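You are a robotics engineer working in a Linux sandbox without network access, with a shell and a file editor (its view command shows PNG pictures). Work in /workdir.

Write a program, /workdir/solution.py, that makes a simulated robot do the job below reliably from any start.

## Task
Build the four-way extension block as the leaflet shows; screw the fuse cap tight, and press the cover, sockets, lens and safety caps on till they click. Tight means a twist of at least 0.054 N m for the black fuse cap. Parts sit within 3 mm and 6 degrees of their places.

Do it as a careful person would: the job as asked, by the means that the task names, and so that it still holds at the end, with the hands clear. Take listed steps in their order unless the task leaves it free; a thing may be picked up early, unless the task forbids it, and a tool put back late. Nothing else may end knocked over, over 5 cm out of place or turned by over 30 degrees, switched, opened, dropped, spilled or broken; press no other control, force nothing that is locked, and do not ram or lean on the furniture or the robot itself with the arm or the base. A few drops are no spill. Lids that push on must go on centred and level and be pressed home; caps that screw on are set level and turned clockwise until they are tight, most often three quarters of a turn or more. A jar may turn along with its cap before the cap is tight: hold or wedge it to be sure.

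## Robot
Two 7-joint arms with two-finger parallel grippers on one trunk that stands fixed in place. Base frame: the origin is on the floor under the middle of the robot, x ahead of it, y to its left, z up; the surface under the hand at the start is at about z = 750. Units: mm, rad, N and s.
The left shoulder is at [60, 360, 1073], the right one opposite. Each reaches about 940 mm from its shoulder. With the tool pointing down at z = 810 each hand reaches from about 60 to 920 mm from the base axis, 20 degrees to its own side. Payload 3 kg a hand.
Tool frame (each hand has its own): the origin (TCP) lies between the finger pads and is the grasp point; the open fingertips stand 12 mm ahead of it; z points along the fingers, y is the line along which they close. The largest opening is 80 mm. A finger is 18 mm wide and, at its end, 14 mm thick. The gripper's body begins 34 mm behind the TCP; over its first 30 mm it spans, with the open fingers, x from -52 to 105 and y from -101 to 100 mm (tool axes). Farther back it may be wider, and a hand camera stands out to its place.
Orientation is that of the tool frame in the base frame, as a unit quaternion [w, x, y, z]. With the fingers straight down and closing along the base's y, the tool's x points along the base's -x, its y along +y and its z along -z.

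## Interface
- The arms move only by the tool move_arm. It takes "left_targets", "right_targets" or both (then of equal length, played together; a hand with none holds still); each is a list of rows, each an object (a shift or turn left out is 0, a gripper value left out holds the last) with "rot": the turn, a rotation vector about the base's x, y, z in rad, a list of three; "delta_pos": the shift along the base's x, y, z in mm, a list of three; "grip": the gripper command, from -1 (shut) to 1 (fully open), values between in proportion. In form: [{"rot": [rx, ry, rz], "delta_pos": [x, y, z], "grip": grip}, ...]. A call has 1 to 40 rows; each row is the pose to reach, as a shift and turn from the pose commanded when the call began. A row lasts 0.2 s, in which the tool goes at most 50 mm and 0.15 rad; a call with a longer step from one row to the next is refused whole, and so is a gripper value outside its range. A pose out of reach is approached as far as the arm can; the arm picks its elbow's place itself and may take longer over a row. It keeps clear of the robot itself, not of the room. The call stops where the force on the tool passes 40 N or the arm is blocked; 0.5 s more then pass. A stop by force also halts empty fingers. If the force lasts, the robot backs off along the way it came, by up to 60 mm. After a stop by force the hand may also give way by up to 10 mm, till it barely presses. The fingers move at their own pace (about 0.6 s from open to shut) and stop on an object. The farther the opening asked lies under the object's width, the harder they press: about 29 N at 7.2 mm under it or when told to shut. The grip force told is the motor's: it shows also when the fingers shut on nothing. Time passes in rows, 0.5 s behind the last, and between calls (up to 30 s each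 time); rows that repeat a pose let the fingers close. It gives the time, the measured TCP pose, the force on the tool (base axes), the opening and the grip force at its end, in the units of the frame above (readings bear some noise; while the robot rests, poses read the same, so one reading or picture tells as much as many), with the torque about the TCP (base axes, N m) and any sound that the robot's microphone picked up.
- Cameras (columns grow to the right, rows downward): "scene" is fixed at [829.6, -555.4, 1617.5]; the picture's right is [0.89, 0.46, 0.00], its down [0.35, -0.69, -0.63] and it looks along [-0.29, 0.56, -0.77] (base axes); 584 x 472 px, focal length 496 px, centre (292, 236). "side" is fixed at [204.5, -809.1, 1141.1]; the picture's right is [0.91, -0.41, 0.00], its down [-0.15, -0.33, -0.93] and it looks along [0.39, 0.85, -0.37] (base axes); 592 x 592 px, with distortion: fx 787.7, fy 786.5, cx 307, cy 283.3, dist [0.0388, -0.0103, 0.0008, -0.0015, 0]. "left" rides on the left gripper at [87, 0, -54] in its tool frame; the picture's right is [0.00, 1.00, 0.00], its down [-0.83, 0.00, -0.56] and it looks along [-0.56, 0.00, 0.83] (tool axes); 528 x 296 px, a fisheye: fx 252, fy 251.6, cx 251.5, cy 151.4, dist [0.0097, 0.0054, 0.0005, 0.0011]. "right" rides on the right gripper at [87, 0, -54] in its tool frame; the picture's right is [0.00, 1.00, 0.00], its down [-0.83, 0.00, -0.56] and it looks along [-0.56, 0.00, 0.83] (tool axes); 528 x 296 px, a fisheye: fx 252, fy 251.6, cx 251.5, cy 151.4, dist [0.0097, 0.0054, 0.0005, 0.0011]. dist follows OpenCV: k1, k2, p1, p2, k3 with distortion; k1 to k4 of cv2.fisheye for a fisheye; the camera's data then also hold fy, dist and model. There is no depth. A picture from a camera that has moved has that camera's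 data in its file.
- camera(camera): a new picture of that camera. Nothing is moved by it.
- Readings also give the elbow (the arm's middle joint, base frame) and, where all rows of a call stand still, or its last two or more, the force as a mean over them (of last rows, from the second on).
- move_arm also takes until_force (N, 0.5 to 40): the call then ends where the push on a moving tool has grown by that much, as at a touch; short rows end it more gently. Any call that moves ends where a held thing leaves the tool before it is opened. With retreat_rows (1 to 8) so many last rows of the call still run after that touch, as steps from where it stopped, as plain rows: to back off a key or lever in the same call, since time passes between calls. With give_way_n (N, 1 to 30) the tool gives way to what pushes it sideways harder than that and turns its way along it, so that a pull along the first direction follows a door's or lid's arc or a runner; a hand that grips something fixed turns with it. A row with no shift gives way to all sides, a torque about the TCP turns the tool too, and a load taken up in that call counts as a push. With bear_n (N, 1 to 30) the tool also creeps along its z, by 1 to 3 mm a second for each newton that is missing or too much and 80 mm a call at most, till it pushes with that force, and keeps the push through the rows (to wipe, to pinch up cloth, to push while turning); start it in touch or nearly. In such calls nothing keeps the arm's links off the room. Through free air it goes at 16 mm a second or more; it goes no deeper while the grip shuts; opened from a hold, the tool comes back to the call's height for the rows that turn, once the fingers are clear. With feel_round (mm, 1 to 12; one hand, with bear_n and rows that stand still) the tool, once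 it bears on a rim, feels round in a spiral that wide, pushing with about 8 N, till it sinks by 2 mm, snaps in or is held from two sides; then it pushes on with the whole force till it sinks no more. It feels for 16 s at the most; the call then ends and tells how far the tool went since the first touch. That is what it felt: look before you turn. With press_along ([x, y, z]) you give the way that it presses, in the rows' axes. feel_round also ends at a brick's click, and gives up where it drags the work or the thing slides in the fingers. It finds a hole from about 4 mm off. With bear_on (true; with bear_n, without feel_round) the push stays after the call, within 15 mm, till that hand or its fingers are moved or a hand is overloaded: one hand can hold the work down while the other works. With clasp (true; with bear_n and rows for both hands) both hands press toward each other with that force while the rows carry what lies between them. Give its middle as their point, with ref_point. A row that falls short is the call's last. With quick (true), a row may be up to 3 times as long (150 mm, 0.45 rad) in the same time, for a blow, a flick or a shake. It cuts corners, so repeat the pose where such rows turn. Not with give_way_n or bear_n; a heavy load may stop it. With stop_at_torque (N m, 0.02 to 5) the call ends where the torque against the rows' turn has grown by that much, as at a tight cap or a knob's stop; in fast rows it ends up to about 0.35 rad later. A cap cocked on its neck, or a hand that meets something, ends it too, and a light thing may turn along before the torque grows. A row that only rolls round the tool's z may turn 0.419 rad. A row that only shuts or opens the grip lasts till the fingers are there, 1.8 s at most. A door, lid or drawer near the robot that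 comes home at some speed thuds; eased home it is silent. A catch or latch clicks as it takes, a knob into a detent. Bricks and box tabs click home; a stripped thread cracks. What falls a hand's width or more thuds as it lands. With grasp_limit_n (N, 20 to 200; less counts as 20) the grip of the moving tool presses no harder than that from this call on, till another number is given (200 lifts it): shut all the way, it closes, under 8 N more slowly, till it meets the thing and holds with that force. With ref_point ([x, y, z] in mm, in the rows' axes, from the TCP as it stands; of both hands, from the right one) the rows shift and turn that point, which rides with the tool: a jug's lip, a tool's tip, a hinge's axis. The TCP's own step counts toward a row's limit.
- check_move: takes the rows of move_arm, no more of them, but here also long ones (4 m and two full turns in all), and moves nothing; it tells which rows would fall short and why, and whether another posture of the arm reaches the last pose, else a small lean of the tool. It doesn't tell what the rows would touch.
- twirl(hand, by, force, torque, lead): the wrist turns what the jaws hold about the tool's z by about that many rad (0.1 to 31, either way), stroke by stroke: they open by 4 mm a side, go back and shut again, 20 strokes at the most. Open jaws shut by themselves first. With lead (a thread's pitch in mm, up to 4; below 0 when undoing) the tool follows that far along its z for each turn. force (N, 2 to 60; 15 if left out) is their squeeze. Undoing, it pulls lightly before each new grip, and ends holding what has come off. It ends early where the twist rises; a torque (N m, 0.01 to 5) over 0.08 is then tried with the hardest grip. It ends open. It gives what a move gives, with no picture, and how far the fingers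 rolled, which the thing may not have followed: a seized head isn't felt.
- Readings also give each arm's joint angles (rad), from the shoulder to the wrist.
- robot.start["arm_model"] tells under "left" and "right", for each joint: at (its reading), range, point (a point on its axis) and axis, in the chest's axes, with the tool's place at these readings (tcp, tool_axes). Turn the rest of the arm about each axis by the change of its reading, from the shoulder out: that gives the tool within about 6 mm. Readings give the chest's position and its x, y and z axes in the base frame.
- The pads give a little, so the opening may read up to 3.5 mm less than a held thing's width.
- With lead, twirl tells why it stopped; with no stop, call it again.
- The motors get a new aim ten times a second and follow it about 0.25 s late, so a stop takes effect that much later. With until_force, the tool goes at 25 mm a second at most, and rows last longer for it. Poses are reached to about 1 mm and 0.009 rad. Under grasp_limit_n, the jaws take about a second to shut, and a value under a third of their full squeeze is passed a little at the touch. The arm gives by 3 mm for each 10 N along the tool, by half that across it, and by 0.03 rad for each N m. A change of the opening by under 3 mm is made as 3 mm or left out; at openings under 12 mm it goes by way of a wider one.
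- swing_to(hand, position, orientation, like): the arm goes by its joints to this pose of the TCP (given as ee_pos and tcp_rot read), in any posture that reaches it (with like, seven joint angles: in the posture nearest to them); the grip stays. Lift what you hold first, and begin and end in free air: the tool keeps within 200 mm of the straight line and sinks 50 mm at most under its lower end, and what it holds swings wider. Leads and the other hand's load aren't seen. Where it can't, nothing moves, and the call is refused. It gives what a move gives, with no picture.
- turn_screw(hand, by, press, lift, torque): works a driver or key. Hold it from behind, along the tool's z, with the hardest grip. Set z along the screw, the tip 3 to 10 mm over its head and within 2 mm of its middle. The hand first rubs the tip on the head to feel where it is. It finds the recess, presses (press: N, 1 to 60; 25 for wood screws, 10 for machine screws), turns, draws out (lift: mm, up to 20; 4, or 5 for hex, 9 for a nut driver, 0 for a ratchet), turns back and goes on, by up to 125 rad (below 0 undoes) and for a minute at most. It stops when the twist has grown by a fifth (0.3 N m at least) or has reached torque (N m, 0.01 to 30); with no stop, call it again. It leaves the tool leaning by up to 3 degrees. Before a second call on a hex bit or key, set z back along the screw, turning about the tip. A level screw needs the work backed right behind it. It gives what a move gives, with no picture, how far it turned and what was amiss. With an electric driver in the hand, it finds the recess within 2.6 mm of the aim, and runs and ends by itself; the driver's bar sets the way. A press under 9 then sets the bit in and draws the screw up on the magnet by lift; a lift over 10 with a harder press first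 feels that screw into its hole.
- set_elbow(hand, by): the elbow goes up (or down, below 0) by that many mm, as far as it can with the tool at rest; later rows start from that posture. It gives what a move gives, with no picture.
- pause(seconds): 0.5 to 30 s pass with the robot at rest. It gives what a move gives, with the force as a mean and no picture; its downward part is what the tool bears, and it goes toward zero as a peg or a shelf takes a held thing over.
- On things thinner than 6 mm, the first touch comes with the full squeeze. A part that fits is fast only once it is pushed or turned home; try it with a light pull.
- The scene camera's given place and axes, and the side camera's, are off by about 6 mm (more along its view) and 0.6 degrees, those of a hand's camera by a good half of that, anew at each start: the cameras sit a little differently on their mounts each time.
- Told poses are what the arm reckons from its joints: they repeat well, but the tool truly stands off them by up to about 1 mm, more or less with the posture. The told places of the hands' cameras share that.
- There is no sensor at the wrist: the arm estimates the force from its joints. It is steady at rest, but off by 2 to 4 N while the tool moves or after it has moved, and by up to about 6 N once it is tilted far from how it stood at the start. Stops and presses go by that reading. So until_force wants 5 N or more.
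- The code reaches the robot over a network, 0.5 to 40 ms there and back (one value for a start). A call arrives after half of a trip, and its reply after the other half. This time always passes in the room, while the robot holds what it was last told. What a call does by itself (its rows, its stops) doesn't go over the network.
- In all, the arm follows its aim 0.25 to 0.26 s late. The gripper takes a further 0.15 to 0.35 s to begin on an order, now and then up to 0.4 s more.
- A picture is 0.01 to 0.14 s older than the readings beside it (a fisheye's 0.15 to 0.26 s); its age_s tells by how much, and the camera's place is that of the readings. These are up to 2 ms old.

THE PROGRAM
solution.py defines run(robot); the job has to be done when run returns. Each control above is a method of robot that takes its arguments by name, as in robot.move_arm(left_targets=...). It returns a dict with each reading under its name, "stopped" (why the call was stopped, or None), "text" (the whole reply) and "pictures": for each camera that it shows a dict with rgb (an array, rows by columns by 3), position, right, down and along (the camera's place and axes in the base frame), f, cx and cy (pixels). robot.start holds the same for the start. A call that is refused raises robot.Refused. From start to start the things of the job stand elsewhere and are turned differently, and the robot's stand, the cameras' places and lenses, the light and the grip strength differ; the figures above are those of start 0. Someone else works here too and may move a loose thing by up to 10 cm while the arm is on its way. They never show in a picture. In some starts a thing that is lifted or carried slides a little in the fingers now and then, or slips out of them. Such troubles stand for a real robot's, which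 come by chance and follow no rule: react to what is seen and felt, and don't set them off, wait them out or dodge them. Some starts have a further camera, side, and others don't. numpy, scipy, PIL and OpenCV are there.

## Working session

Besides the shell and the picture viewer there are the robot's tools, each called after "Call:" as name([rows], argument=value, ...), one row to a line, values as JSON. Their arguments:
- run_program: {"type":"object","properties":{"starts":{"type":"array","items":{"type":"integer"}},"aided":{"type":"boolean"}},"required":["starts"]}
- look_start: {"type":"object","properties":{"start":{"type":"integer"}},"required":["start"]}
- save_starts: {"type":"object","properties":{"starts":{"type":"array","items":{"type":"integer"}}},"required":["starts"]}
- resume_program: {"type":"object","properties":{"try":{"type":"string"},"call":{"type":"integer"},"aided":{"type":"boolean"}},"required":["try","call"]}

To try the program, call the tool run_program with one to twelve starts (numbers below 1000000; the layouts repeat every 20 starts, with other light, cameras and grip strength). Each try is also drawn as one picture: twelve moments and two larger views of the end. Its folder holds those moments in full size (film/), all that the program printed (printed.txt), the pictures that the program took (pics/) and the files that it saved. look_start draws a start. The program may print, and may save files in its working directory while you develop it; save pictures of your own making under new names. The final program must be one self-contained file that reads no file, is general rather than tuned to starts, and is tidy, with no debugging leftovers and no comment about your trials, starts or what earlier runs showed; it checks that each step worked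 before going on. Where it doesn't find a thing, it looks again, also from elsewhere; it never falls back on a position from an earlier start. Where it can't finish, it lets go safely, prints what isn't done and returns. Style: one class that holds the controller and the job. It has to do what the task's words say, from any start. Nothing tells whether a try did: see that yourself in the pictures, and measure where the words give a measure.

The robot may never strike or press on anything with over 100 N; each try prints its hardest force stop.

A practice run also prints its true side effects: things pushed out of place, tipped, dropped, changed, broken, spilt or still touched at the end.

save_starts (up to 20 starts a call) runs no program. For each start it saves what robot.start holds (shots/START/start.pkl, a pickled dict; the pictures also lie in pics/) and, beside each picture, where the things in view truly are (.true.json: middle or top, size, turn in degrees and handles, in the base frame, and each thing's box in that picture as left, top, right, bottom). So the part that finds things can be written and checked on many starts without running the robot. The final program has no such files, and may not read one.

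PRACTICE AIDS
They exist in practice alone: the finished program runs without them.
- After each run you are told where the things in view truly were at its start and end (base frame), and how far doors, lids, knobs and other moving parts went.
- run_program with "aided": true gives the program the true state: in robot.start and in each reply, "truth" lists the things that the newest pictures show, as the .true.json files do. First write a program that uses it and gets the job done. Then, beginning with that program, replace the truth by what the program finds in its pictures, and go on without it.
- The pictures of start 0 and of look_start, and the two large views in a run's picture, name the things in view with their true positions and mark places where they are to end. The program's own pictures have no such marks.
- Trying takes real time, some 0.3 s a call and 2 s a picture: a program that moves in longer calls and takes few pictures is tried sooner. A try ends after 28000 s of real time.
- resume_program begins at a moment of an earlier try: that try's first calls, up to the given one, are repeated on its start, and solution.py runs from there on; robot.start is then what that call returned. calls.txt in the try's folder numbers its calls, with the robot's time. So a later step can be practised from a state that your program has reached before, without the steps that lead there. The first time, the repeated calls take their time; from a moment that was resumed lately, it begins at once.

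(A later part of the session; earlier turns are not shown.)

View /workdir/tmp/m.png

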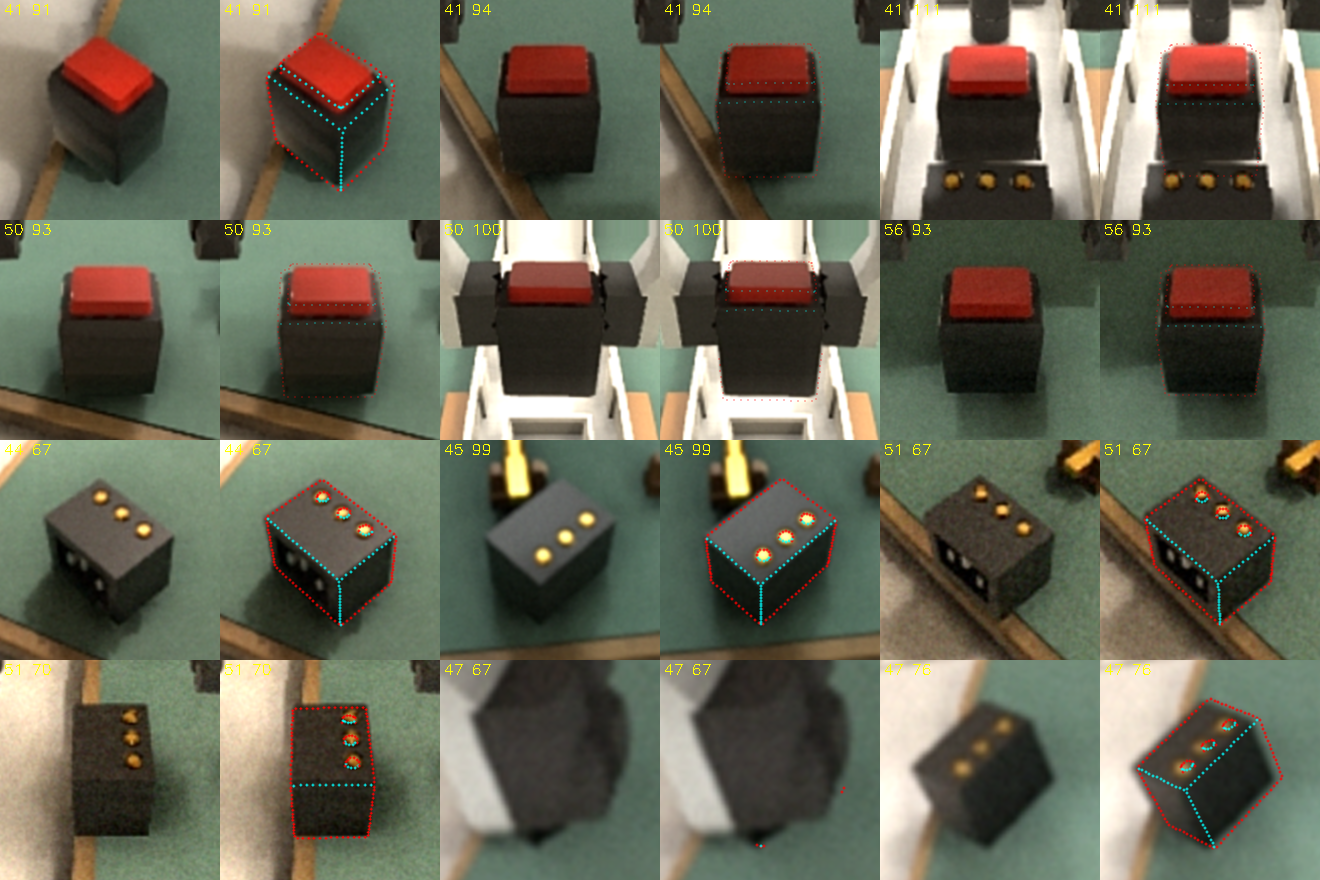

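```bash
cd /workdir && grep '^\[\(6[2-9]\|7[0-9]\)\]' runs/010_start47/log.txt | grep -v spot | cut -c1-230; grep -c 'out of reach' runs/010_*/log.txt; tail -12 runs/010_start48/log.txt | cut -c1-200
```

```text
[62]    look_from/travel l t109 (539.7 80.3 911.5) F (-0.5 -1.5 0.4) op 80.2  ['the left forearm leant on something, up to 8 N']
[64] ===== inlet 0 cpu 49
[65]    look_from/travel l t142 (700.4 256.5 872.8) F (-2.2 1.3 -0.9) op 80.2 stopped in row 10 (left hand): the arm was blocked; the commanded pose is now the measured one ['the left forearm leant on something, up to 22 N']
[67]  confirm False 0.12 0.12 (809.7 378.3 762.1|0.0 0.0 144.7)
[68]    look_from/travel l t146 (711.4 261.5 883.3) F (-1.5 -0.2 0.1) op 80.2 stopped in row 4 (left hand): the arm was blocked (forearm on something outside); the commanded pose is now the measured one ['the left forearm leant on
[70]  TAKE FAILED 0.05
[71]    look_from/travel l t149 (718.1 269.2 880.9) F (-1.0 0.9 1.2) op 80.2 stopped in row 5 (left hand): the arm was blocked (forearm on something outside); the commanded pose is now the measured one ['the left forearm leant on 
[73]  confirm True 0.69 0.69 (809.8 378.3 762.1|0.0 0.0 -34.4)
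[74]    look_from/travel l t153 (721.4 268.8 882.2) F (-1.4 0.5 -0.7) op 42.2 stopped in row 4 (left hand): the arm was blocked; the commanded pose is now the measured one ['the left forearm leant on something, up to 40 N', 'harde
[76]  settle 0.65>0.65 (809.9 378.2 762.2|0.0 0.0 -34.6)
[76]  pinch left final cost 0.9 w28 s0.64 (810.0 378.1 788.5|0.0 0.0 -124.5) -> (679.1 103.3 791.4|0.0 0.0 -89.8) T-err(0.0 2.1 0.8) yaw -1 Ttilt 0
[77]    pinch/travel l t156 (725.8 273.9 878.0) F (-1.8 -0.7 1.8) op 36.9 stopped in row 5 (left hand): the arm was blocked (forearm on something outside); the commanded pose is now the measured one ['the left forearm leant on som
[78]    pinch/rise l t157 (725.3 274.3 882.6) F (-1.1 1.0 0.1) op 36.9 stopped in row 2 (left hand): the arm was blocked; the commanded pose is now the measured one ['the left forearm leant on something, up to 15 N', 'hardest pres
[79]    park/travel l t158 (724.0 273.9 882.6) F (-0.2 -1.5 1.6) op 36.9 stopped in row 4 (left hand): the arm was blocked; the commanded pose is now the measured one ['the left forearm leant on something, up to 13 N', 'hardest pr
runs/010_start40/log.txt:0
runs/010_start41/log.txt:0
runs/010_start43/log.txt:0
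runs/010_start44/log.txt:0
runs/010_start45/log.txt:0
runs/010_start47/log.txt:0
runs/010_start48/log.txt:3
runs/010_start49/log.txt:0
runs/010_start50/log.txt:0
runs/010_start51/log.txt:0
runs/010_start54/log.txt:0
runs/010_start56/log.txt:0
[583]    mount/insert r t1066 (740.7 -47.0 854.0) F (-0.1 1.6 0.9) op 11.1  ['right hand out of reach, approached as far as the arm can: row 1 (row 1: joint 1 at its end (1 is at the shoul']
[584]    insert/lower r t1071 (741.1 -48.1 815.8) F (-0.5 0.4 0.7) op 11.1  
[585]    press/lower r t1076 (741.0 -49.8 796.1) F (0.2 0.4 1.5) op 11.1  
[586]     ~ line_up/travel r t1079 (766.8 -230.9 813.2) F (0.0 0.3 1.2) op 11.1  
[588]  held 0.41>0.41 (-1.2 0.1 -0.1|-0.0 -0.0 0.0) T-err(2.2 0.3 -2.1) yaw -0 Ttilt 0
[588]  block 0.00>0.00 (731.1 150.7 762.4|0.0 0.0 -0.4) 
[589]    set_down/lower r t1084 (767.5 -230.6 790.2) F (-0.5 1.2 1.6) op 11.1 touch 
[590]    set_down/release r t1084 (767.5 -230.6 790.2) F (-0.7 1.2 1.6) op 11.1  
[591]    release/set_opening r t1086 (767.5 -230.6 790.2) F (-0.6 1.2 1.4) op 19.1  
[592]     ~ release/rise r t1087 (767.1 -230.5 824.7) F (-0.1 -0.5 0.6) op 19.1  
[593]     ~ park/travel r t1091 (359.5 -369.8 1022.9) F (0.9 0.3 1.5) op 19.1  
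[593] END cpu 172
```

```bash
cd /workdir && wc src/*.py dev/tail.py && cat src/a_geom.py src/b_kit.py
```

```text
  181   898  7201 src/a_geom.py
  134  1196  9177 src/b_kit.py
  287  1984 15409 src/c_vision.py
  577  3386 28940 src/d_job.py
  120   541  7479 dev/tail.py
 1299  8005 68206 total
"""Builds the four-way extension block in the order of its leaflet.

Every part is a small set of convex solids.  The hand cameras find a part by its colour and
measure its pose by fitting the solids' edges to the picture: on the table, in the fingers and
once more in its place.  Poses are 4 x 4 matrices; units are mm, rad, N and s.
"""
import itertools
from types import SimpleNamespace as Record

import cv2
import numpy as np
from scipy.spatial import ConvexHull
from scipy.spatial.transform import Rotation

DEG = np.pi / 180


# ---------------------------------------------------------------------------------- poses

def shift(x=0.0, y=0.0, z=0.0):
    pose = np.eye(4)
    pose[:3, 3] = x, y, z
    return pose


def spin(x=0.0, y=0.0, z=0.0):
    pose = np.eye(4)
    pose[:3, :3] = cv2.Rodrigues(np.array([x, y, z], float))[0]
    return pose


def inverse(pose):
    return np.linalg.inv(pose)


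def carry(pose, points):
    return np.asarray(points, float) @ pose[:3, :3].T + pose[:3, 3]


def nudge(pose, step):
    """The pose shifted by step[:3] and turned by step[3:] about its origin, in the outer axes."""
    moved = spin(*step[3:]) @ pose
    moved[:3, 3] = pose[:3, 3] + step[:3]
    return moved


def step_between(start, end):
    """The step for which nudge(start, step) is end."""
    turn = Rotation.from_matrix(end[:3, :3] @ start[:3, :3].T).as_rotvec()
    return np.r_[end[:3, 3] - start[:3, 3], turn]


def raised(pose, by):
    return shift(z=by) @ pose


def levelled(pose, z):
    return shift(*pose[:2, 3], z) @ spin(z=np.arctan2(pose[1, 0], pose[0, 0]))


def straight(start, end, stride=40.0):
    """Poses from start (left out) to end, in steps that a row can make."""
    step = step_between(start, end)
    count = int(max(length(step[:3]) / stride, length(step[3:]) / 0.14)) + 1
    return [nudge(start, step * (n + 1) / count) for n in range(count)]


def wrapped(angle, around=0.0):
    return (angle - around + np.pi) % (2 * np.pi) - np.pi + around


def length(vectors):
    return np.linalg.norm(vectors, axis=-1)


def unit(vectors):
    return vectors / np.maximum(length(vectors), 1e-9)[..., None]


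def dot(first, second):
    return (first * second).sum(-1)


# --------------------------------------------------------------------------------- shapes

def solid(colour, size, levels, at=(0, 0), radius=0.0):
    """A convex solid over a rounded rectangle; a level is a height or a (height, inset) pair."""
    count = 1 if radius == 0 else 7 if radius > 4.5 else 4
    corners = []
    for level in levels:
        z, inset = level if isinstance(level, tuple) else (level, 0.0)
        bend = max(radius - inset, 0.0)
        for quarter, signs in enumerate(((1, 1), (-1, 1), (-1, -1), (1, -1))):
            middle = np.add(at, np.multiply(signs, np.divide(size, 2) - inset - bend))
            for angle in (quarter + np.linspace(0, 1, count)) * np.pi / 2:
                corners.append([*(middle + bend * np.array([np.cos(angle), np.sin(angle)])), z])
    return Record(colour=colour, hull=ConvexHull(np.array(corners)), round=2 * radius == max(size) and not any(at))


def disc(colour, diameter, levels, at=(0, 0)):
    return solid(colour, (diameter, diameter), levels, at, diameter / 2)


def inlay(z):
    """The levels of a marking or hole in a face at height z."""
    return z - 1.0, z + 0.02


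def shape(*solids, pitch=2.0):
    """Solids with sample points on their edges and faces."""
    edges, faces, planes = [], [], []
    for item in solids:
        hull, colour = item.hull, COLOUR_NAMES.index(item.colour)
        triangles, normals = hull.points[hull.simplices], hull.equations[:, :3]
        planes.append(np.unique(hull.equations.round(5) + 0.0, axis=0))
        for a, k in itertools.product(range(len(triangles)), range(3)):
            b = hull.neighbors[a, k]
            if b < a or normals[a] @ normals[b] > 0.9999:
                continue
            start, end = np.delete(triangles[a], k, axis=0)
            along, span = unit(end - start), length(end - start)
            inward = [np.cross(along, np.cross(triangles[f].mean(0) - start, along)) for f in (a, b)]
            count = max(1, round(span / pitch))
            edges += [np.r_[start + (end - start) * (i + 0.5) / count, along, normals[a], normals[b],
                            unit(inward[0]), unit(inward[1]), span / count / pitch, colour]
                      for i in range(count)]
        sides = triangles[:, 1:] - triangles[:, :1]
        area = np.cumsum(length(np.cross(sides[:, 0], sides[:, 1])) / 2)
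        index = np.arange(max(4, int(area[-1] / (2 * pitch) ** 2))) + 0.5
        which = np.searchsorted(area, index / len(index) * area[-1])
        mix = index[:, None] * [0.7549, 0.5698] % 1
        mix = np.where(mix.sum(1, keepdims=True) > 1, 1 - mix, mix)
        points = triangles[which, 0] + (mix[:, :, None] * sides[which]).sum(1)
        faces.append(np.c_[points, normals[which], np.full(len(index), colour)])
    edges, faces = np.array(edges), np.vstack(faces)
    body = Record(points=edges[:, :3], tangents=edges[:, 3:6], normals=edges[:, 6:12].reshape(-1, 2, 3),
                  inward=edges[:, 12:18].reshape(-1, 2, 3), weights=edges[:, 18],
                  colours=edges[:, 19].astype(int), planes=np.vstack(planes),
                  starts=np.cumsum([0] + [len(p) for p in planes[:-1]]),
                  corners=np.vstack([s.hull.points[s.hull.vertices] for s in solids]))
    body.low, body.high = body.corners.min(0), body.corners.max(0)
    body.span = body.high - body.low
    body.round = all(item.round for item in solids)
    body.faces = faces[gap_to(body, faces[:, :3] + 0.01 * faces[:, 3:6]) > 0]
    return body


def gap_to(body, points):
    """How far points (in the body's frame) lie outside the body, at least; below 0 inside it."""
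    heights = points @ body.planes[:, :3].T + body.planes[:, 3]
    return np.maximum.reduceat(heights, body.starts, axis=1).min(1)


def collide(first, second):
    """Whether two bodies, each given as (body, pose), cut into each other."""
    for (body, pose), (other, other_pose) in ((first, second), (second, first)):
        points = carry(inverse(pose) @ other_pose, other.points)
        points = points[((points > body.low) & (points < body.high)).all(1)]
        if len(points) and gap_to(body, points).min() < 0:
            return True
    return False


def misfit(body, pose, other_pose):
    """How far the body's corners lie apart at two poses, at most."""
    return length(carry(pose, body.corners) - carry(other_pose, body.corners)).max()


def hidden(body, pose, points):
    """Which points the body hides from an eye at the origin."""
    back = inverse(pose)
    near = carry(back, points - 0.35 * unit(points))
    height = near @ body.planes[:, :3].T + body.planes[:, 3] + 0.03
    rate = (back[:3, 3] - near) @ body.planes[:, :3].T
    rate[np.abs(rate) < 1e-9] = 1e-9
    crossing = -height / rate
    enter = np.maximum.reduceat(np.where(rate < 0, crossing, 0), body.starts, axis=1)
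    leave = np.minimum.reduceat(np.where(rate > 0, crossing, 1), body.starts, axis=1)
    return (np.maximum(enter, 0) < np.minimum(leave, 1)).any(1)


# ------------------------------------------------------------------------------------ kit
# A part's frame has its origin under its middle, z up and y along the block, toward the inlet.

# A colour runs between two hues (log red/green, log blue/green), with some slack and a range of brightness.
COLOURS = {"white": ((-0.01, -0.04), (0.03, -0.08), 0.07, (40, 400)),
           "grey": ((-0.05, 0.01), (-0.03, 0.05), 0.05, (25, 145)),
           "black": ((-0.13, -0.08), (0.08, -0.07), 0.12, (0, 52)),
           "hole": ((-0.05, 0.02), (0.02, -0.05), 0.15, (0, 50)),
           "red": ((0.6, -0.09), (1.35, -0.36), 0.2, (12, 140)),
           "orange": ((0.46, -0.7), (0.57, -1.5), 0.09, (25, 170)),
           "yellow": ((0.14, -0.7), (0.22, -1.6), 0.07, (25, 220)),
           "wood": ((0.2, -0.3), (0.28, -0.43), 0.08, (12, 110)),
           "brass": ((0.13, -0.55), (0.27, -0.95), 0.15, (15, 250)),
           "brown": ((0.33, -0.31), (0.43, -0.42), 0.08, (10, 90)),
           "green": ((-0.45, -0.42), (-1.03, -0.78), 0.18, (12, 140)),
           "blue": ((-0.3, 0.35), (-0.68, 0.64), 0.18, (15, 160)),
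           "steel": ((-0.08, -0.08), (0.03, -0.03), 0.08, (35, 240)),
           "sand": ((0.04, -0.15), (0.12, -0.22), 0.07, (35, 160)),
           "mat": ((-0.23, -0.08), (-0.19, -0.08), 0.045, (35, 140)),
           "window": None}
MAT_RGB = (70, 90, 82)
COLOUR_NAMES = list(COLOURS)
WINDOWS = (-128, -28, -78, 22)
TABLE_Z = 750
BOARD_THICKNESS = 12
DOWN = np.diag([-1.0, 1.0, -1.0, 1.0])
MOUNT = shift(86.5, 0, -53.5) @ spin(y=-np.arctan2(87, 128)) @ spin(z=np.pi / 2)


def base_shape():
    solids = [solid("white", (58, 330), (0, 3), radius=7.5), solid("white", (44, 2.5), (0, 15.8), (0, -163.75)),
              solid("white", (32.1, 26.1), (2, 11.8), (0, 120)), solid("window", (28.5, 22.5), inlay(11.8), (0, 120)),
              solid("white", (33.8, 2), (2, 11.6), (0, 141.4)),
              disc("black", 14.3, (2, 32.7), (0, 64)), disc("hole", 8.6, inlay(32.7), (0, 64))]
    for side in (1, -1):
        solids += [solid("white", (2.5, 316), (0, 15.8), (side * 27.75, 0)),
                   solid("white", (7.4, 2.5), (0, 15.8), (side * 18.3, 163.75)),
                   solid("white", (2.2, 21), (2, 11.6), (side * 15.8, 152)),
                   solid("white", (44, 3), (2, 10.8), (0, side * 97.15 - 53))]
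        solids += [solid("white", (5.4, 4), (2, 11.3), (x, side * 88.25 - 53)) for x in (7.5, -7.5)]
    return shape(*solids, pitch=3)


def cover_shape():
    return shape(solid("white", (58, 330), (0, 15), radius=7.5), solid("window", (27.2, 21.1), inlay(15), (0, 120)),
                 disc("window", 7.6, inlay(15), (0, 92)), disc("window", 15.7, inlay(15), (0, 64)),
                 *[solid("window", (43, 37), inlay(15), (0, y)) for y in WINDOWS], pitch=3)


def mark(colour, point, size, hole=False):
    """What gives a part away in a picture: a blob of a colour, or a hole in that colour."""
    return Record(colour=colour, point=np.array(point, float), size=size, hole=hole)


def grips(across, width, floor, at=(0, 0), cost=0.0, sideways=()):
    """Ways to pinch a part across its x or y with the fingertips no lower than floor: the tool's
    pose in the part's frame at several tilts and, to free the part only, shifted sideways."""
    return [Record(frame=shift(*at, floor) @ spin(z=(across == "x") * np.pi / 2 + flip)
                   @ shift(side, 0, 12 * np.cos(tilt) + 9.5 * abs(np.sin(tilt))) @ spin(y=tilt) @ DOWN,
                   width=width, central=side == 0, cost=cost + abs(side) / 10 + (tilt / 0.35) ** 2 * (1 + (tilt < 0)))
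            for flip in (0, np.pi) for side in (0, *sideways) for tilt in np.arange(-21, 43, 7) * DEG]


def stance(body, sign, rest=np.eye(4)):
    """A way in which a loose part shows: its shape, its mark and its pose over the ground."""
    return Record(body=body, mark=sign, rest=rest)


def part(name, body, sign, pinches, turns, travel, slack=1.5, perch=None, clicks=False, housed=()):
    """A kind of part.  It looks the same at so many turns about z, sinks by travel into its place (less
    slack under a light push), and may wait in a holder: perch above the mat, or in the stances housed."""
    stances = [*housed, *[stance(body, sign, shift(z=z)) for z in (perch, 0) if z is not None]]
    return Record(name=name, body=body, turns=turns, travel=travel, slack=slack, clicks=clicks, stances=stances,
                  grips=sorted(pinches, key=lambda grip: grip.cost))


def rail(colour, y):
    body = shape(solid(colour, (9.8, 15.7), (0, 19.5), (0, y)), solid("brass", (6, 190), (0, 3)),
                 *[solid("brass", (4.1, 8.2), (2, 11.5), (0, clip)) for clip in (-75, -25, 25, 75)])
    return part(colour + " rail", body, mark(colour, (0, y, 14), 14), grips("y", 16, 12.5, (0, y)),
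                turns=1 if y else 2, travel=9, perch=6)


ROUND = 24
FUSE_SOLIDS = disc("steel", 6.2, (0, 6.5)), disc("sand", 5.7, (6.5, 25.5)), disc("steel", 6.2, (25.5, 32))
BASE = part("base", base_shape(), mark("black", (0, 64, 22), 17), [], turns=1, travel=0)
INLET = part("inlet", shape(solid("black", (28, 20), (0, 22)),
                            *[disc("brass", 3.4, (21, 23.2), (x, -5)) for x in (-8, 0, 8)], pitch=1.5),
             mark("black", (0, 0, 12), 26), grips("x", 28, 14.3) + grips("y", 20, 11, cost=0.5), turns=1, travel=13, slack=2)
SWITCH = part("switch", shape(solid("black", (26, 20), (0, 30)), solid("red", (21, 15.3), (28, 34), radius=1)),
              mark("red", (0, 0, 33), 18), grips("x", 26, 16) + grips("y", 20, 24, cost=1.5), turns=2, travel=9, slack=3)
BROWN, GREEN, BLUE = rail("brown", 50), rail("green", 0), rail("blue", -50)
COVER = part("cover", cover_shape(), mark("white", (0, 64, 15), 16, hole=True),
             grips("x", 58, 3) + grips("y", 13, 9, (0, -3), cost=1), turns=1, travel=9, slack=2.5, clicks=True)
FUSE = part("fuse", shape(*FUSE_SOLIDS, pitch=1), mark("sand", (0, 0, 20), 8), grips("y", 6, 22), ROUND, travel=19, slack=5,
            housed=[stance(shape(*FUSE_SOLIDS, disc("wood", 17, (0, 13)), pitch=1.5), mark("wood", (0, 0, 8), 17))])
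FUSE_CAP = part("fuse cap", shape(disc("black", 20.4, ((0, 0.7), 3, 13.5, (17, 0.7))), pitch=1.5), mark("black", (0, 0, 9), 21),
                grips("y", 21, 5), ROUND, travel=13, slack=8.5)
LENS = part("lens", shape(disc("orange", 6.4, (0, 6)), disc("orange", 13, (6, 13.6, (16, 1.3), (17.6, 3.3))), pitch=1),
            mark("orange", (0, 0, 13), 13), grips("x", 13, 7.5), ROUND, travel=6, slack=3.5, perch=6, clicks=True)
SOCKET = part("socket", shape(solid("grey", (40.6, 34.6), ((0, 0.4), 1, 6.5)),
                              solid("grey", (47.9, 41.9), ((5.9, 0.7), 6.6, 13.4, (14, 0.6)), radius=4),
                              disc("window", 37.8, (13, 14.005)),
                              *[disc("hole", 5.8, inlay(14), (x, 0)) for x in (-9.5, 9.5)], pitch=1.5),
              mark("grey", (9.5, 0, 14), 6, hole=True),
              grips("x", 48, 7.5, sideways=(-13, -7, 7, 13)) + grips("y", 42, 7.5, sideways=(-16, -8, 8, 16)),
              turns=2, travel=6, slack=3.5, clicks=True)
SAFETY_CAP = part("safety cap", shape(disc("yellow", 33, (10, 13)), solid("yellow", (24, 11), (12, 23), radius=1),
                                      *[disc("yellow", 4.6, (0, 10), (x, 0)) for x in (-9.5, 9.5)], pitch=1.5),
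                  mark("yellow", (0, 0, 15), 30), grips("y", 11.5, 15), turns=2, travel=10, slack=6, perch=3, clicks=True)

LEAFLET = [(INLET, shift(0, 153, 3)), (SWITCH, shift(0, 120, 3)),
           (BROWN, shift(-15, -53, 3)), (GREEN, shift(0, -53, 3)), (BLUE, shift(15, -53, 3)),
           (COVER, shift(0, 0, 16)), (FUSE, shift(0, 64, 14)), (FUSE_CAP, shift(0, 64, 33.3)), (LENS, shift(0, 92, 25)),
           *[(SOCKET, shift(0, y, 25)) for y in WINDOWS], *[(SAFETY_CAP, shift(0, y, 29)) for y in (-78, -128)]]

FINGER = shape(solid("black", (20, 16), (-9, 11), (0, 7)), solid("white", (23, 24), (-45, -7), (0, 16)), pitch=5)
FINGER_ROOM = shape(solid("black", (20, 18), (-9, 12), (0, 9.5)), solid("white", (24, 30), (-45, -9), (0, 17)))
OPEN_PADS = shape(*[solid("black", (18.95, 8.86), (-5.2, 8.9), (0, y)) for y in (-44.43, 44.43)], pitch=1)
OPEN_PADS.weights *= np.abs(OPEN_PADS.points[:, 1]) > 42
PALM = shape(solid("white", (72, 210), (-110, -29)), solid("black", (30, 50), (-100, -44), (-42, 0)),
             solid("black", (56, 42), (-105, -41), (97, 0)), disc("white", 110, (-260, -105)), pitch=5)
BOARD = shape(solid("mat", (335, 900), (-BOARD_THICKNESS, 0), (57.5, 0)), solid("wood", (82, 354), (0, 6)), pitch=6)
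# Out of bounds for the hand: the table, and the room beside and behind the board.
SURROUNDINGS = shape(solid("white", (1200, 1400), (-100, -BOARD_THICKNESS)),
                     solid("white", (500, 800), (-BOARD_THICKNESS, (250, 150)), (495, 0)),
                     *[solid("white", (1200, 200), (-BOARD_THICKNESS, 500), (0, y)) for y in (-660, 660)], pitch=40)


def hand_bodies(tool, width):
    """The room that the hand needs to close on a width, or to let go of it, as (body, pose)."""
    return [(PALM, tool), *[(FINGER_ROOM, tool @ spin(z=turn) @ shift(y=width / 2)) for turn in (0, np.pi)]]
```

```bash
cd /workdir && cat src/c_vision.py
```

```text
# --------------------------------------------------------------------------------- vision

CLEAR, FAINT = 0.3, 0.15
FLAT = (4, 4, 0.01, 1e-4, 1e-4, 0.15)
FREE = (5, 5, 5, 0.15, 0.15, 0.15)
WIDE = (7, 5, 4, 3, 2, 2)


def view_of(picture):
    """A picture made ready for measuring, with its camera where the picture tells."""
    eye = shift(*picture["position"])
    eye[:3, :3] = Rotation.from_matrix(np.c_[picture["right"], picture["down"], picture["along"]]).as_matrix()
    image = cv2.GaussianBlur(picture["rgb"].astype(np.float32), (0, 0), 0.6)
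    valid = np.zeros(image.shape[:2], np.float32)
    valid[4:-4, 4:-4] = 1
    if picture.get("model") == "fisheye":
        rows, columns = np.indices(valid.shape)
        valid[np.hypot(columns - picture["cx"], rows - picture["cy"]) > 1.06 * picture["f"]] = 0
    return Record(lens=picture, eye=eye, image=image, valid=valid, gain=np.ones(3), screens=[])


def white_balance(view):
    """The gains that give the green mat in a view its known colour."""
    values = view.image[view.valid > 0]
    green = values[(values[:, 1] > 1.04 * values[:, ::2].max(1)) & (values[:, 1] > 30)]
    return np.divide(MAT_RGB, np.median(green, 0)) if len(green) > 500 else np.ones(3)


def project(lens, points):
    """Pixels of points given in the camera's frame."""
    k = lens.get("dist", np.zeros(5))
    across, depth = points[..., :2], points[..., 2:]
    if lens.get("model") == "fisheye":
        radius = np.maximum(length(across), 1e-9)[..., None]
        angle = np.arctan2(radius, depth)
        square = angle ** 2
        flat = across / radius * angle * (1 + square * (k[0] + square * (k[1] + square * (k[2] + square * k[3]))))
    else:
        x, y = np.moveaxis(np.clip(across / np.maximum(depth, 1e-3), -1.5, 1.5), -1, 0)
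        square = x * x + y * y
        gain = 1 + square * (k[0] + square * (k[1] + square * k[4]))
        flat = np.stack([x * gain + 2 * k[2] * x * y + k[3] * (square + 2 * x * x),
                         y * gain + 2 * k[3] * x * y + k[2] * (square + 2 * y * y)], -1)
    return flat * (lens["f"], lens.get("fy", lens["f"])) + (lens["cx"], lens["cy"])


def pixels_at(image, pixels):
    """The image's values at pixels of any leading shape; 0 outside it."""
    flat = np.asarray(pixels, np.float32).reshape(-1, 2)
    padded = np.pad(flat, ((0, 1024 - len(flat) % 1024), (0, 0))).reshape(-1, 1024, 2)
    values = cv2.remap(image, padded, None, cv2.INTER_LINEAR).reshape(-1, *image.shape[2:])
    return values[:len(flat)].reshape(pixels.shape[:-1] + image.shape[2:])


def in_sight(view, points, screens):
    """Which points (camera frame) lie in the picture, with no screen (body, pose) before them."""
    pixels = project(view.lens, points)
    seen = (points[..., 2] > 0) & (pixels_at(view.valid, pixels) > 0.99)
    for body, pose in screens:
        if seen.any():
            seen[seen] = ~hidden(body, pose, points[seen])
    return seen


def visible_edges(view, body, pose, screens=()):
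    """The edge samples that the view shows of a body at a pose in the camera's frame."""
    points = carry(pose, body.points)
    normals = body.normals @ pose[:3, :3].T
    facing = -dot(normals, unit(points)[:, None])
    outline = (facing[:, 0] > 0) != (facing[:, 1] > 0)
    crease = (facing > 0.12).all(1) & (dot(normals[:, 0], normals[:, 1]) < 0.6)
    index = np.flatnonzero(outline | crease)
    index = index[in_sight(view, points[index], [(body, pose), *screens])]
    points, outline = points[index], outline[index]
    face = np.where(outline, facing[index].argmax(1), (normals[index] @ view.eye[2, :3]).argmax(1))
    pixels = project(view.lens, points)
    along = project(view.lens, points + 0.1 * body.tangents[index] @ pose[:3, :3].T) - pixels
    inward = np.where(outline[:, None], -unit(body.normals[index].sum(1)), 0) * 0.2 + body.inward[index, face]
    inward = project(view.lens, points + 0.1 * inward @ pose[:3, :3].T) - pixels
    across = unit(along[:, ::-1] * (1, -1))
    across *= np.where(dot(across, inward) > 0, -1, 1)[:, None]
    weights = body.weights[index] * np.minimum(length(along) / 0.15, 1) * np.where(outline, 1, 0.5)
    return Record(index=index, points=body.points[index], pixels=pixels, across=across, weights=weights,
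                  outline=outline, colours=body.colours[index])


def edge_strength(edges, outward, level):
    """How well colour steps (outward, on a mean level) suit their edges: white is the brighter
    side of its edges, a hole the darker one, and black the darker side of its outline."""
    names = np.array(COLOUR_NAMES)[edges.colours]
    sign = 1.0 * ((names == "hole") | (names == "window") | (names == "black") & edges.outline) - (names == "white")
    size = length(outward) / (level + 25)
    return np.where(sign[:, None] * outward.sum(-1) >= 0, size, 0)


def match_edges(view, edges, reach):
    """For each edge sample, the offset across it of the best step in the picture, and its strength."""
    offsets = np.arange(-reach - 1.5, reach + 1.6, 0.5)
    sideways = edges.across[:, ::-1] * (1, -1)
    spots = edges.pixels[:, None] + offsets[:, None] * edges.across[:, None]
    profile = np.mean([pixels_at(view.image, spots + s * sideways[:, None]) for s in (-1.2, 0, 1.2)], 0)
    outward = profile[:, 4:] - profile[:, :-4] + profile[:, 3:-1] - profile[:, 1:-3]
    strength = edge_strength(edges, outward, profile.mean((1, 2))[:, None])
    before, middle, after = strength[:, :-2], strength[:, 1:-1], strength[:, 2:]
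    peaks = np.where((middle >= before) & (middle > after), middle, 0)
    best = (np.sqrt(peaks) * np.exp(-0.7 * (offsets[3:-3] / reach) ** 2)).argmax(1)
    pick = np.arange(len(best)), best
    bend = np.minimum(before[pick] - 2 * middle[pick] + after[pick], -1e-6)
    fine = np.clip(0.25 * (before[pick] - after[pick]) / bend, -0.25, 0.25)
    return offsets[3:-3][best] + fine, peaks[pick]


def fit_edges(sights, place, spread, reaches=(4, 3, 2, 2)):
    """Finds the unknowns, expected within spread of 0, that lay bodies' edges on the pictures.

    sights lists (view, body, screens); place(unknowns) gives each body's pose in its camera."""
    spread = np.asarray(spread, float)
    scaled = np.zeros(len(spread))
    for reach in reaches:
        poses = place(scaled * spread)
        trials = [place((scaled + 1e-3 * axis) * spread) for axis in np.eye(len(spread))]
        slopes, misses, weights, trusts = [], [], [], []
        for n, (view, body, screens) in enumerate(sights):
            edges = visible_edges(view, body, poses[n], screens)
            offsets, strength = match_edges(view, edges, reach)
            moved = project(view.lens, np.array([carry(trial[n], edges.points) for trial in trials]))
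            slopes.append(dot(moved - edges.pixels, edges.across).T / 1e-3)
            misses.append(offsets)
            weights.append(edges.weights)
            trusts.append(np.clip((strength - 0.08) / 0.25, 0, 1))
        slopes, misses, weights, trusts = map(np.concatenate, (slopes, misses, weights, trusts))
        change = np.zeros(len(spread))
        for width in np.geomspace(reach / 2, 0.5, 5):
            rest = misses - slopes @ change
            weighted = slopes.T * (weights * trusts / (1 + (rest / width) ** 2) ** 2 / 0.6 ** 2)
            normal = weighted @ slopes + np.eye(len(spread))
            change = np.linalg.solve(normal, weighted @ misses - scaled)
        scaled += change
    close = np.exp(-0.5 * ((misses - slopes @ change) / 0.8) ** 2)
    return Record(unknowns=scaled * spread, doubt=np.sqrt(np.diag(np.linalg.inv(normal))) * spread,
                  support=weights.sum(), quality=(weights * trusts * close).sum() / max(weights.sum(), 1.0))


def sight(view, body, others=()):
    """What fit_edges needs of a body in a view; the fingers and others (body, pose) may hide it."""
    back = inverse(view.eye)
    return view, body, [(screen, back @ pose) for screen, pose in [*view.screens, *others]]


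def likeness(values, colour):
    """How likely, from 0 to 1, balanced pixels show a colour in some light or shade."""
    first, last, slack, brightness = COLOURS[colour]
    logs, level, streak = np.log(values + 10), values.mean(-1), np.subtract(last, first)
    hue = logs[..., ::2] - logs[..., 1:2] - first
    off_hue = length(hue - np.clip(hue @ streak / (streak @ streak), 0, 1)[..., None] * streak) / slack
    off_level = np.log((level + 10) / (np.clip(level, *brightness) + 10)) / 0.18
    return 1 / (1 + off_hue ** 4 + off_level ** 4) * (1 - 0.8 * likeness(values, "mat") if colour == "black" else 1)


def colour_score(view, points, colours, seen):
    """How well the picture bears out the colours of the seen face points (last axis but one)."""
    values = pixels_at(view.image, project(view.lens, points)) * view.gain
    total = weight = 0.0
    for colour in set(colours.astype(int)) - {COLOUR_NAMES.index("window")}:
        mine = colours == colour
        count = seen[..., mine].sum(-1)
        hits = (likeness(values[..., mine, :], COLOUR_NAMES[colour]) * seen[..., mine]).sum(-1)
        total, weight = total + hits / np.maximum(count, 1) ** 0.6, weight + count ** 0.4
    return total / np.maximum(weight, 1)


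def colour_match(view, body, screens, pose):
    """The colour score of a body at a pose in the camera's frame."""
    points = carry(pose, body.faces[:, :3])
    return colour_score(view, points, body.faces[:, 6], in_sight(view, points, [(body, pose), *screens]))


def measure(views, body, pose, spread, others=(), frame=None, reaches=(4, 3, 2, 2)):
    """The body's pose near the given one, with a score from 0 to 1 for how well the views show it.

    spread is the expected error along and about the axes of frame (else of the body's middle)."""
    frame = shift(*carry(pose, (body.low + body.high) / 2)) if frame is None else frame
    if body.round and abs(pose[:3, 2] @ frame[:3, 2]) > 0.9:
        spread = (*spread[:5], 1e-4)
    sights = [sight(view, body, others) for view in views]
    backs = [inverse(view.eye) for view in views]
    within = inverse(frame) @ pose

    def place(step):
        return frame @ nudge(np.eye(4), step) @ within

    fit = fit_edges(sights, lambda step: [back @ place(step) for back in backs], spread, reaches)
    pose = place(fit.unknowns)
    colour = np.mean([colour_match(*seen, back @ pose) for seen, back in zip(sights, backs)])
    return Record(body=body, pose=pose, score=fit.quality * colour * min(1, fit.support / 8))


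def clearest(found):
    return max(found, key=lambda item: item.score)


def unless_beaten(expected, rivals, margin=1.25):
    """The expected finding, or the clearest rival if that is clearer by the margin."""
    rival = clearest(rivals)
    return rival if rival.score > margin * expected.score + 0.03 else expected


def levels_near(ground, place):
    return {ground(place[:2] + aside) for aside in itertools.product((-18, 18), repeat=2)}


def spots_of(view, sign, centre, radius):
    """Places like a mark in the level plane round centre, the likeliest first."""
    ticks = np.arange(-radius - sign.size, radius + sign.size, sign.size / 4)
    grid = np.stack([*np.meshgrid(ticks, ticks), np.zeros((len(ticks),) * 2)], -1) + centre
    points = carry(inverse(view.eye), grid)
    inner = cv2.GaussianBlur(pixels_at(view.image, project(view.lens, points)), (0, 0), 0.7) * view.gain
    ring = np.array([np.roll(inner, offset, (0, 1))
                     for offset in ((4, 0), (3, 3), (0, 4), (-3, 3), (-4, 0), (-3, -3), (0, -4), (3, -3))])
    steps = length(ring) - length(inner) if sign.hole else length(ring - inner)
    contrast = np.sort(steps / (length(ring) + length(inner) + 30), axis=0)[:4].mean(0)
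    rating = cv2.GaussianBlur(contrast * likeness(np.median(ring, 0) if sign.hole else inner, sign.colour), (0, 0), 1.2)
    peaks = (rating == cv2.dilate(rating, np.ones((7, 7)))) & (rating > 0.02) & (length(grid - centre) < radius)
    peaks[peaks] = in_sight(view, points[peaks], sight(view, None)[2])
    return grid[peaks][np.argsort(-rating[peaks])]


def likely_poses(view, body, rest, anchor, spot):
    """Turns a resting body about its point anchor, held near spot; gives (rating, pose), best first."""
    offset = carry(rest, anchor)
    count = int(np.clip(1.5 * length((carry(rest, body.corners) - offset)[:, :2]).max(), 24, 240))
    poses = np.array([shift(*spot) @ spin(z=yaw) @ shift(*-offset) @ rest
                      for yaw in np.arange(count) * 2 * np.pi / count])
    back, faces = inverse(view.eye), body.faces[::1 + len(body.faces) // 1000]
    points = np.array([carry(back @ pose, faces[:, :3]) for pose in poses])
    facing = dot(faces[:, 3:6] @ (back @ poses)[:, :3, :3].transpose(0, 2, 1), unit(points)) < -0.3
    colours = colour_score(view, points, faces[:, 6], facing & in_sight(view, points, []))
    slips = np.array([(x, y, 0) for x in np.linspace(-3, 3, 7) for y in np.linspace(-3, 3, 7)])
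    rated = []
    for n in np.argsort(-colours)[:max(24, count // 4) if colours.max() > 0.25 else 0]:
        edges = visible_edges(view, body, back @ poses[n])
        pixels = project(view.lens, carry(back, carry(poses[n], edges.points)[:, None] + slips))
        outside, inside = (pixels_at(view.image, pixels + side * edges.across[:, None]) for side in (1.5, -1.5))
        strength = np.minimum(edge_strength(edges, outside - inside, (outside + inside).mean(-1) / 2), 0.8)
        fits = edges.weights @ strength / max(edges.weights.sum(), 4)
        rated.append((fits.max() * colours[n], shift(*slips[fits.argmax()]) @ poses[n]))
    return sorted(rated, key=lambda pair: -pair[0])


def search(view, kind, ground, centre, radius, others=(), tries=4):
    """Parts of a kind that the view shows within radius of centre (x, y), the clearest first.

    ground(place) gives the height of the surface; marks on others (body, pose) are passed over."""
    eye, back, found = view.eye[:3, 3], inverse(view.eye), []
    for way in kind.stances:
        height = carry(way.rest, way.mark.point)[2]
        spots = spots_of(view, way.mark, np.r_[centre, ground(centre) + height], radius)[:50]
        spots = spots[in_sight(view, carry(back, spots + 20 * unit(spots - eye)), sight(view, None, others)[2])]
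        for spot in spots[:tries]:
            for level in levels_near(ground, spot):
                place = eye + (spot - eye) * (level + height - eye[2]) / (spot[2] - eye[2])
                fits = [measure([view], way.body, pose, FLAT, others)
                        for _, pose in likely_poses(view, way.body, way.rest, way.mark.point, place)[:4]]
                found += [item for item in fits if ground(middle(item)[:2]) == level]
    return apart(found)


def middle(item):
    return carry(item.pose, (item.body.low + item.body.high) / 2)


def overlap(first, second):
    """Whether two findings take up much of the same room."""
    def share(one, other):
        return np.mean(gap_to(other.body, carry(inverse(other.pose) @ one.pose, one.body.faces[::3, :3])) < 2)
    return max(share(first, second), share(second, first)) > 0.3


def apart(found):
    """The findings, the clearest first, without those that overlap a clearer one."""
    kept = []
    for item in sorted(found, key=lambda item: -item.score):
        if item.score > FAINT and not any(overlap(item, other) for other in kept):
            kept.append(item)
    return kept
```

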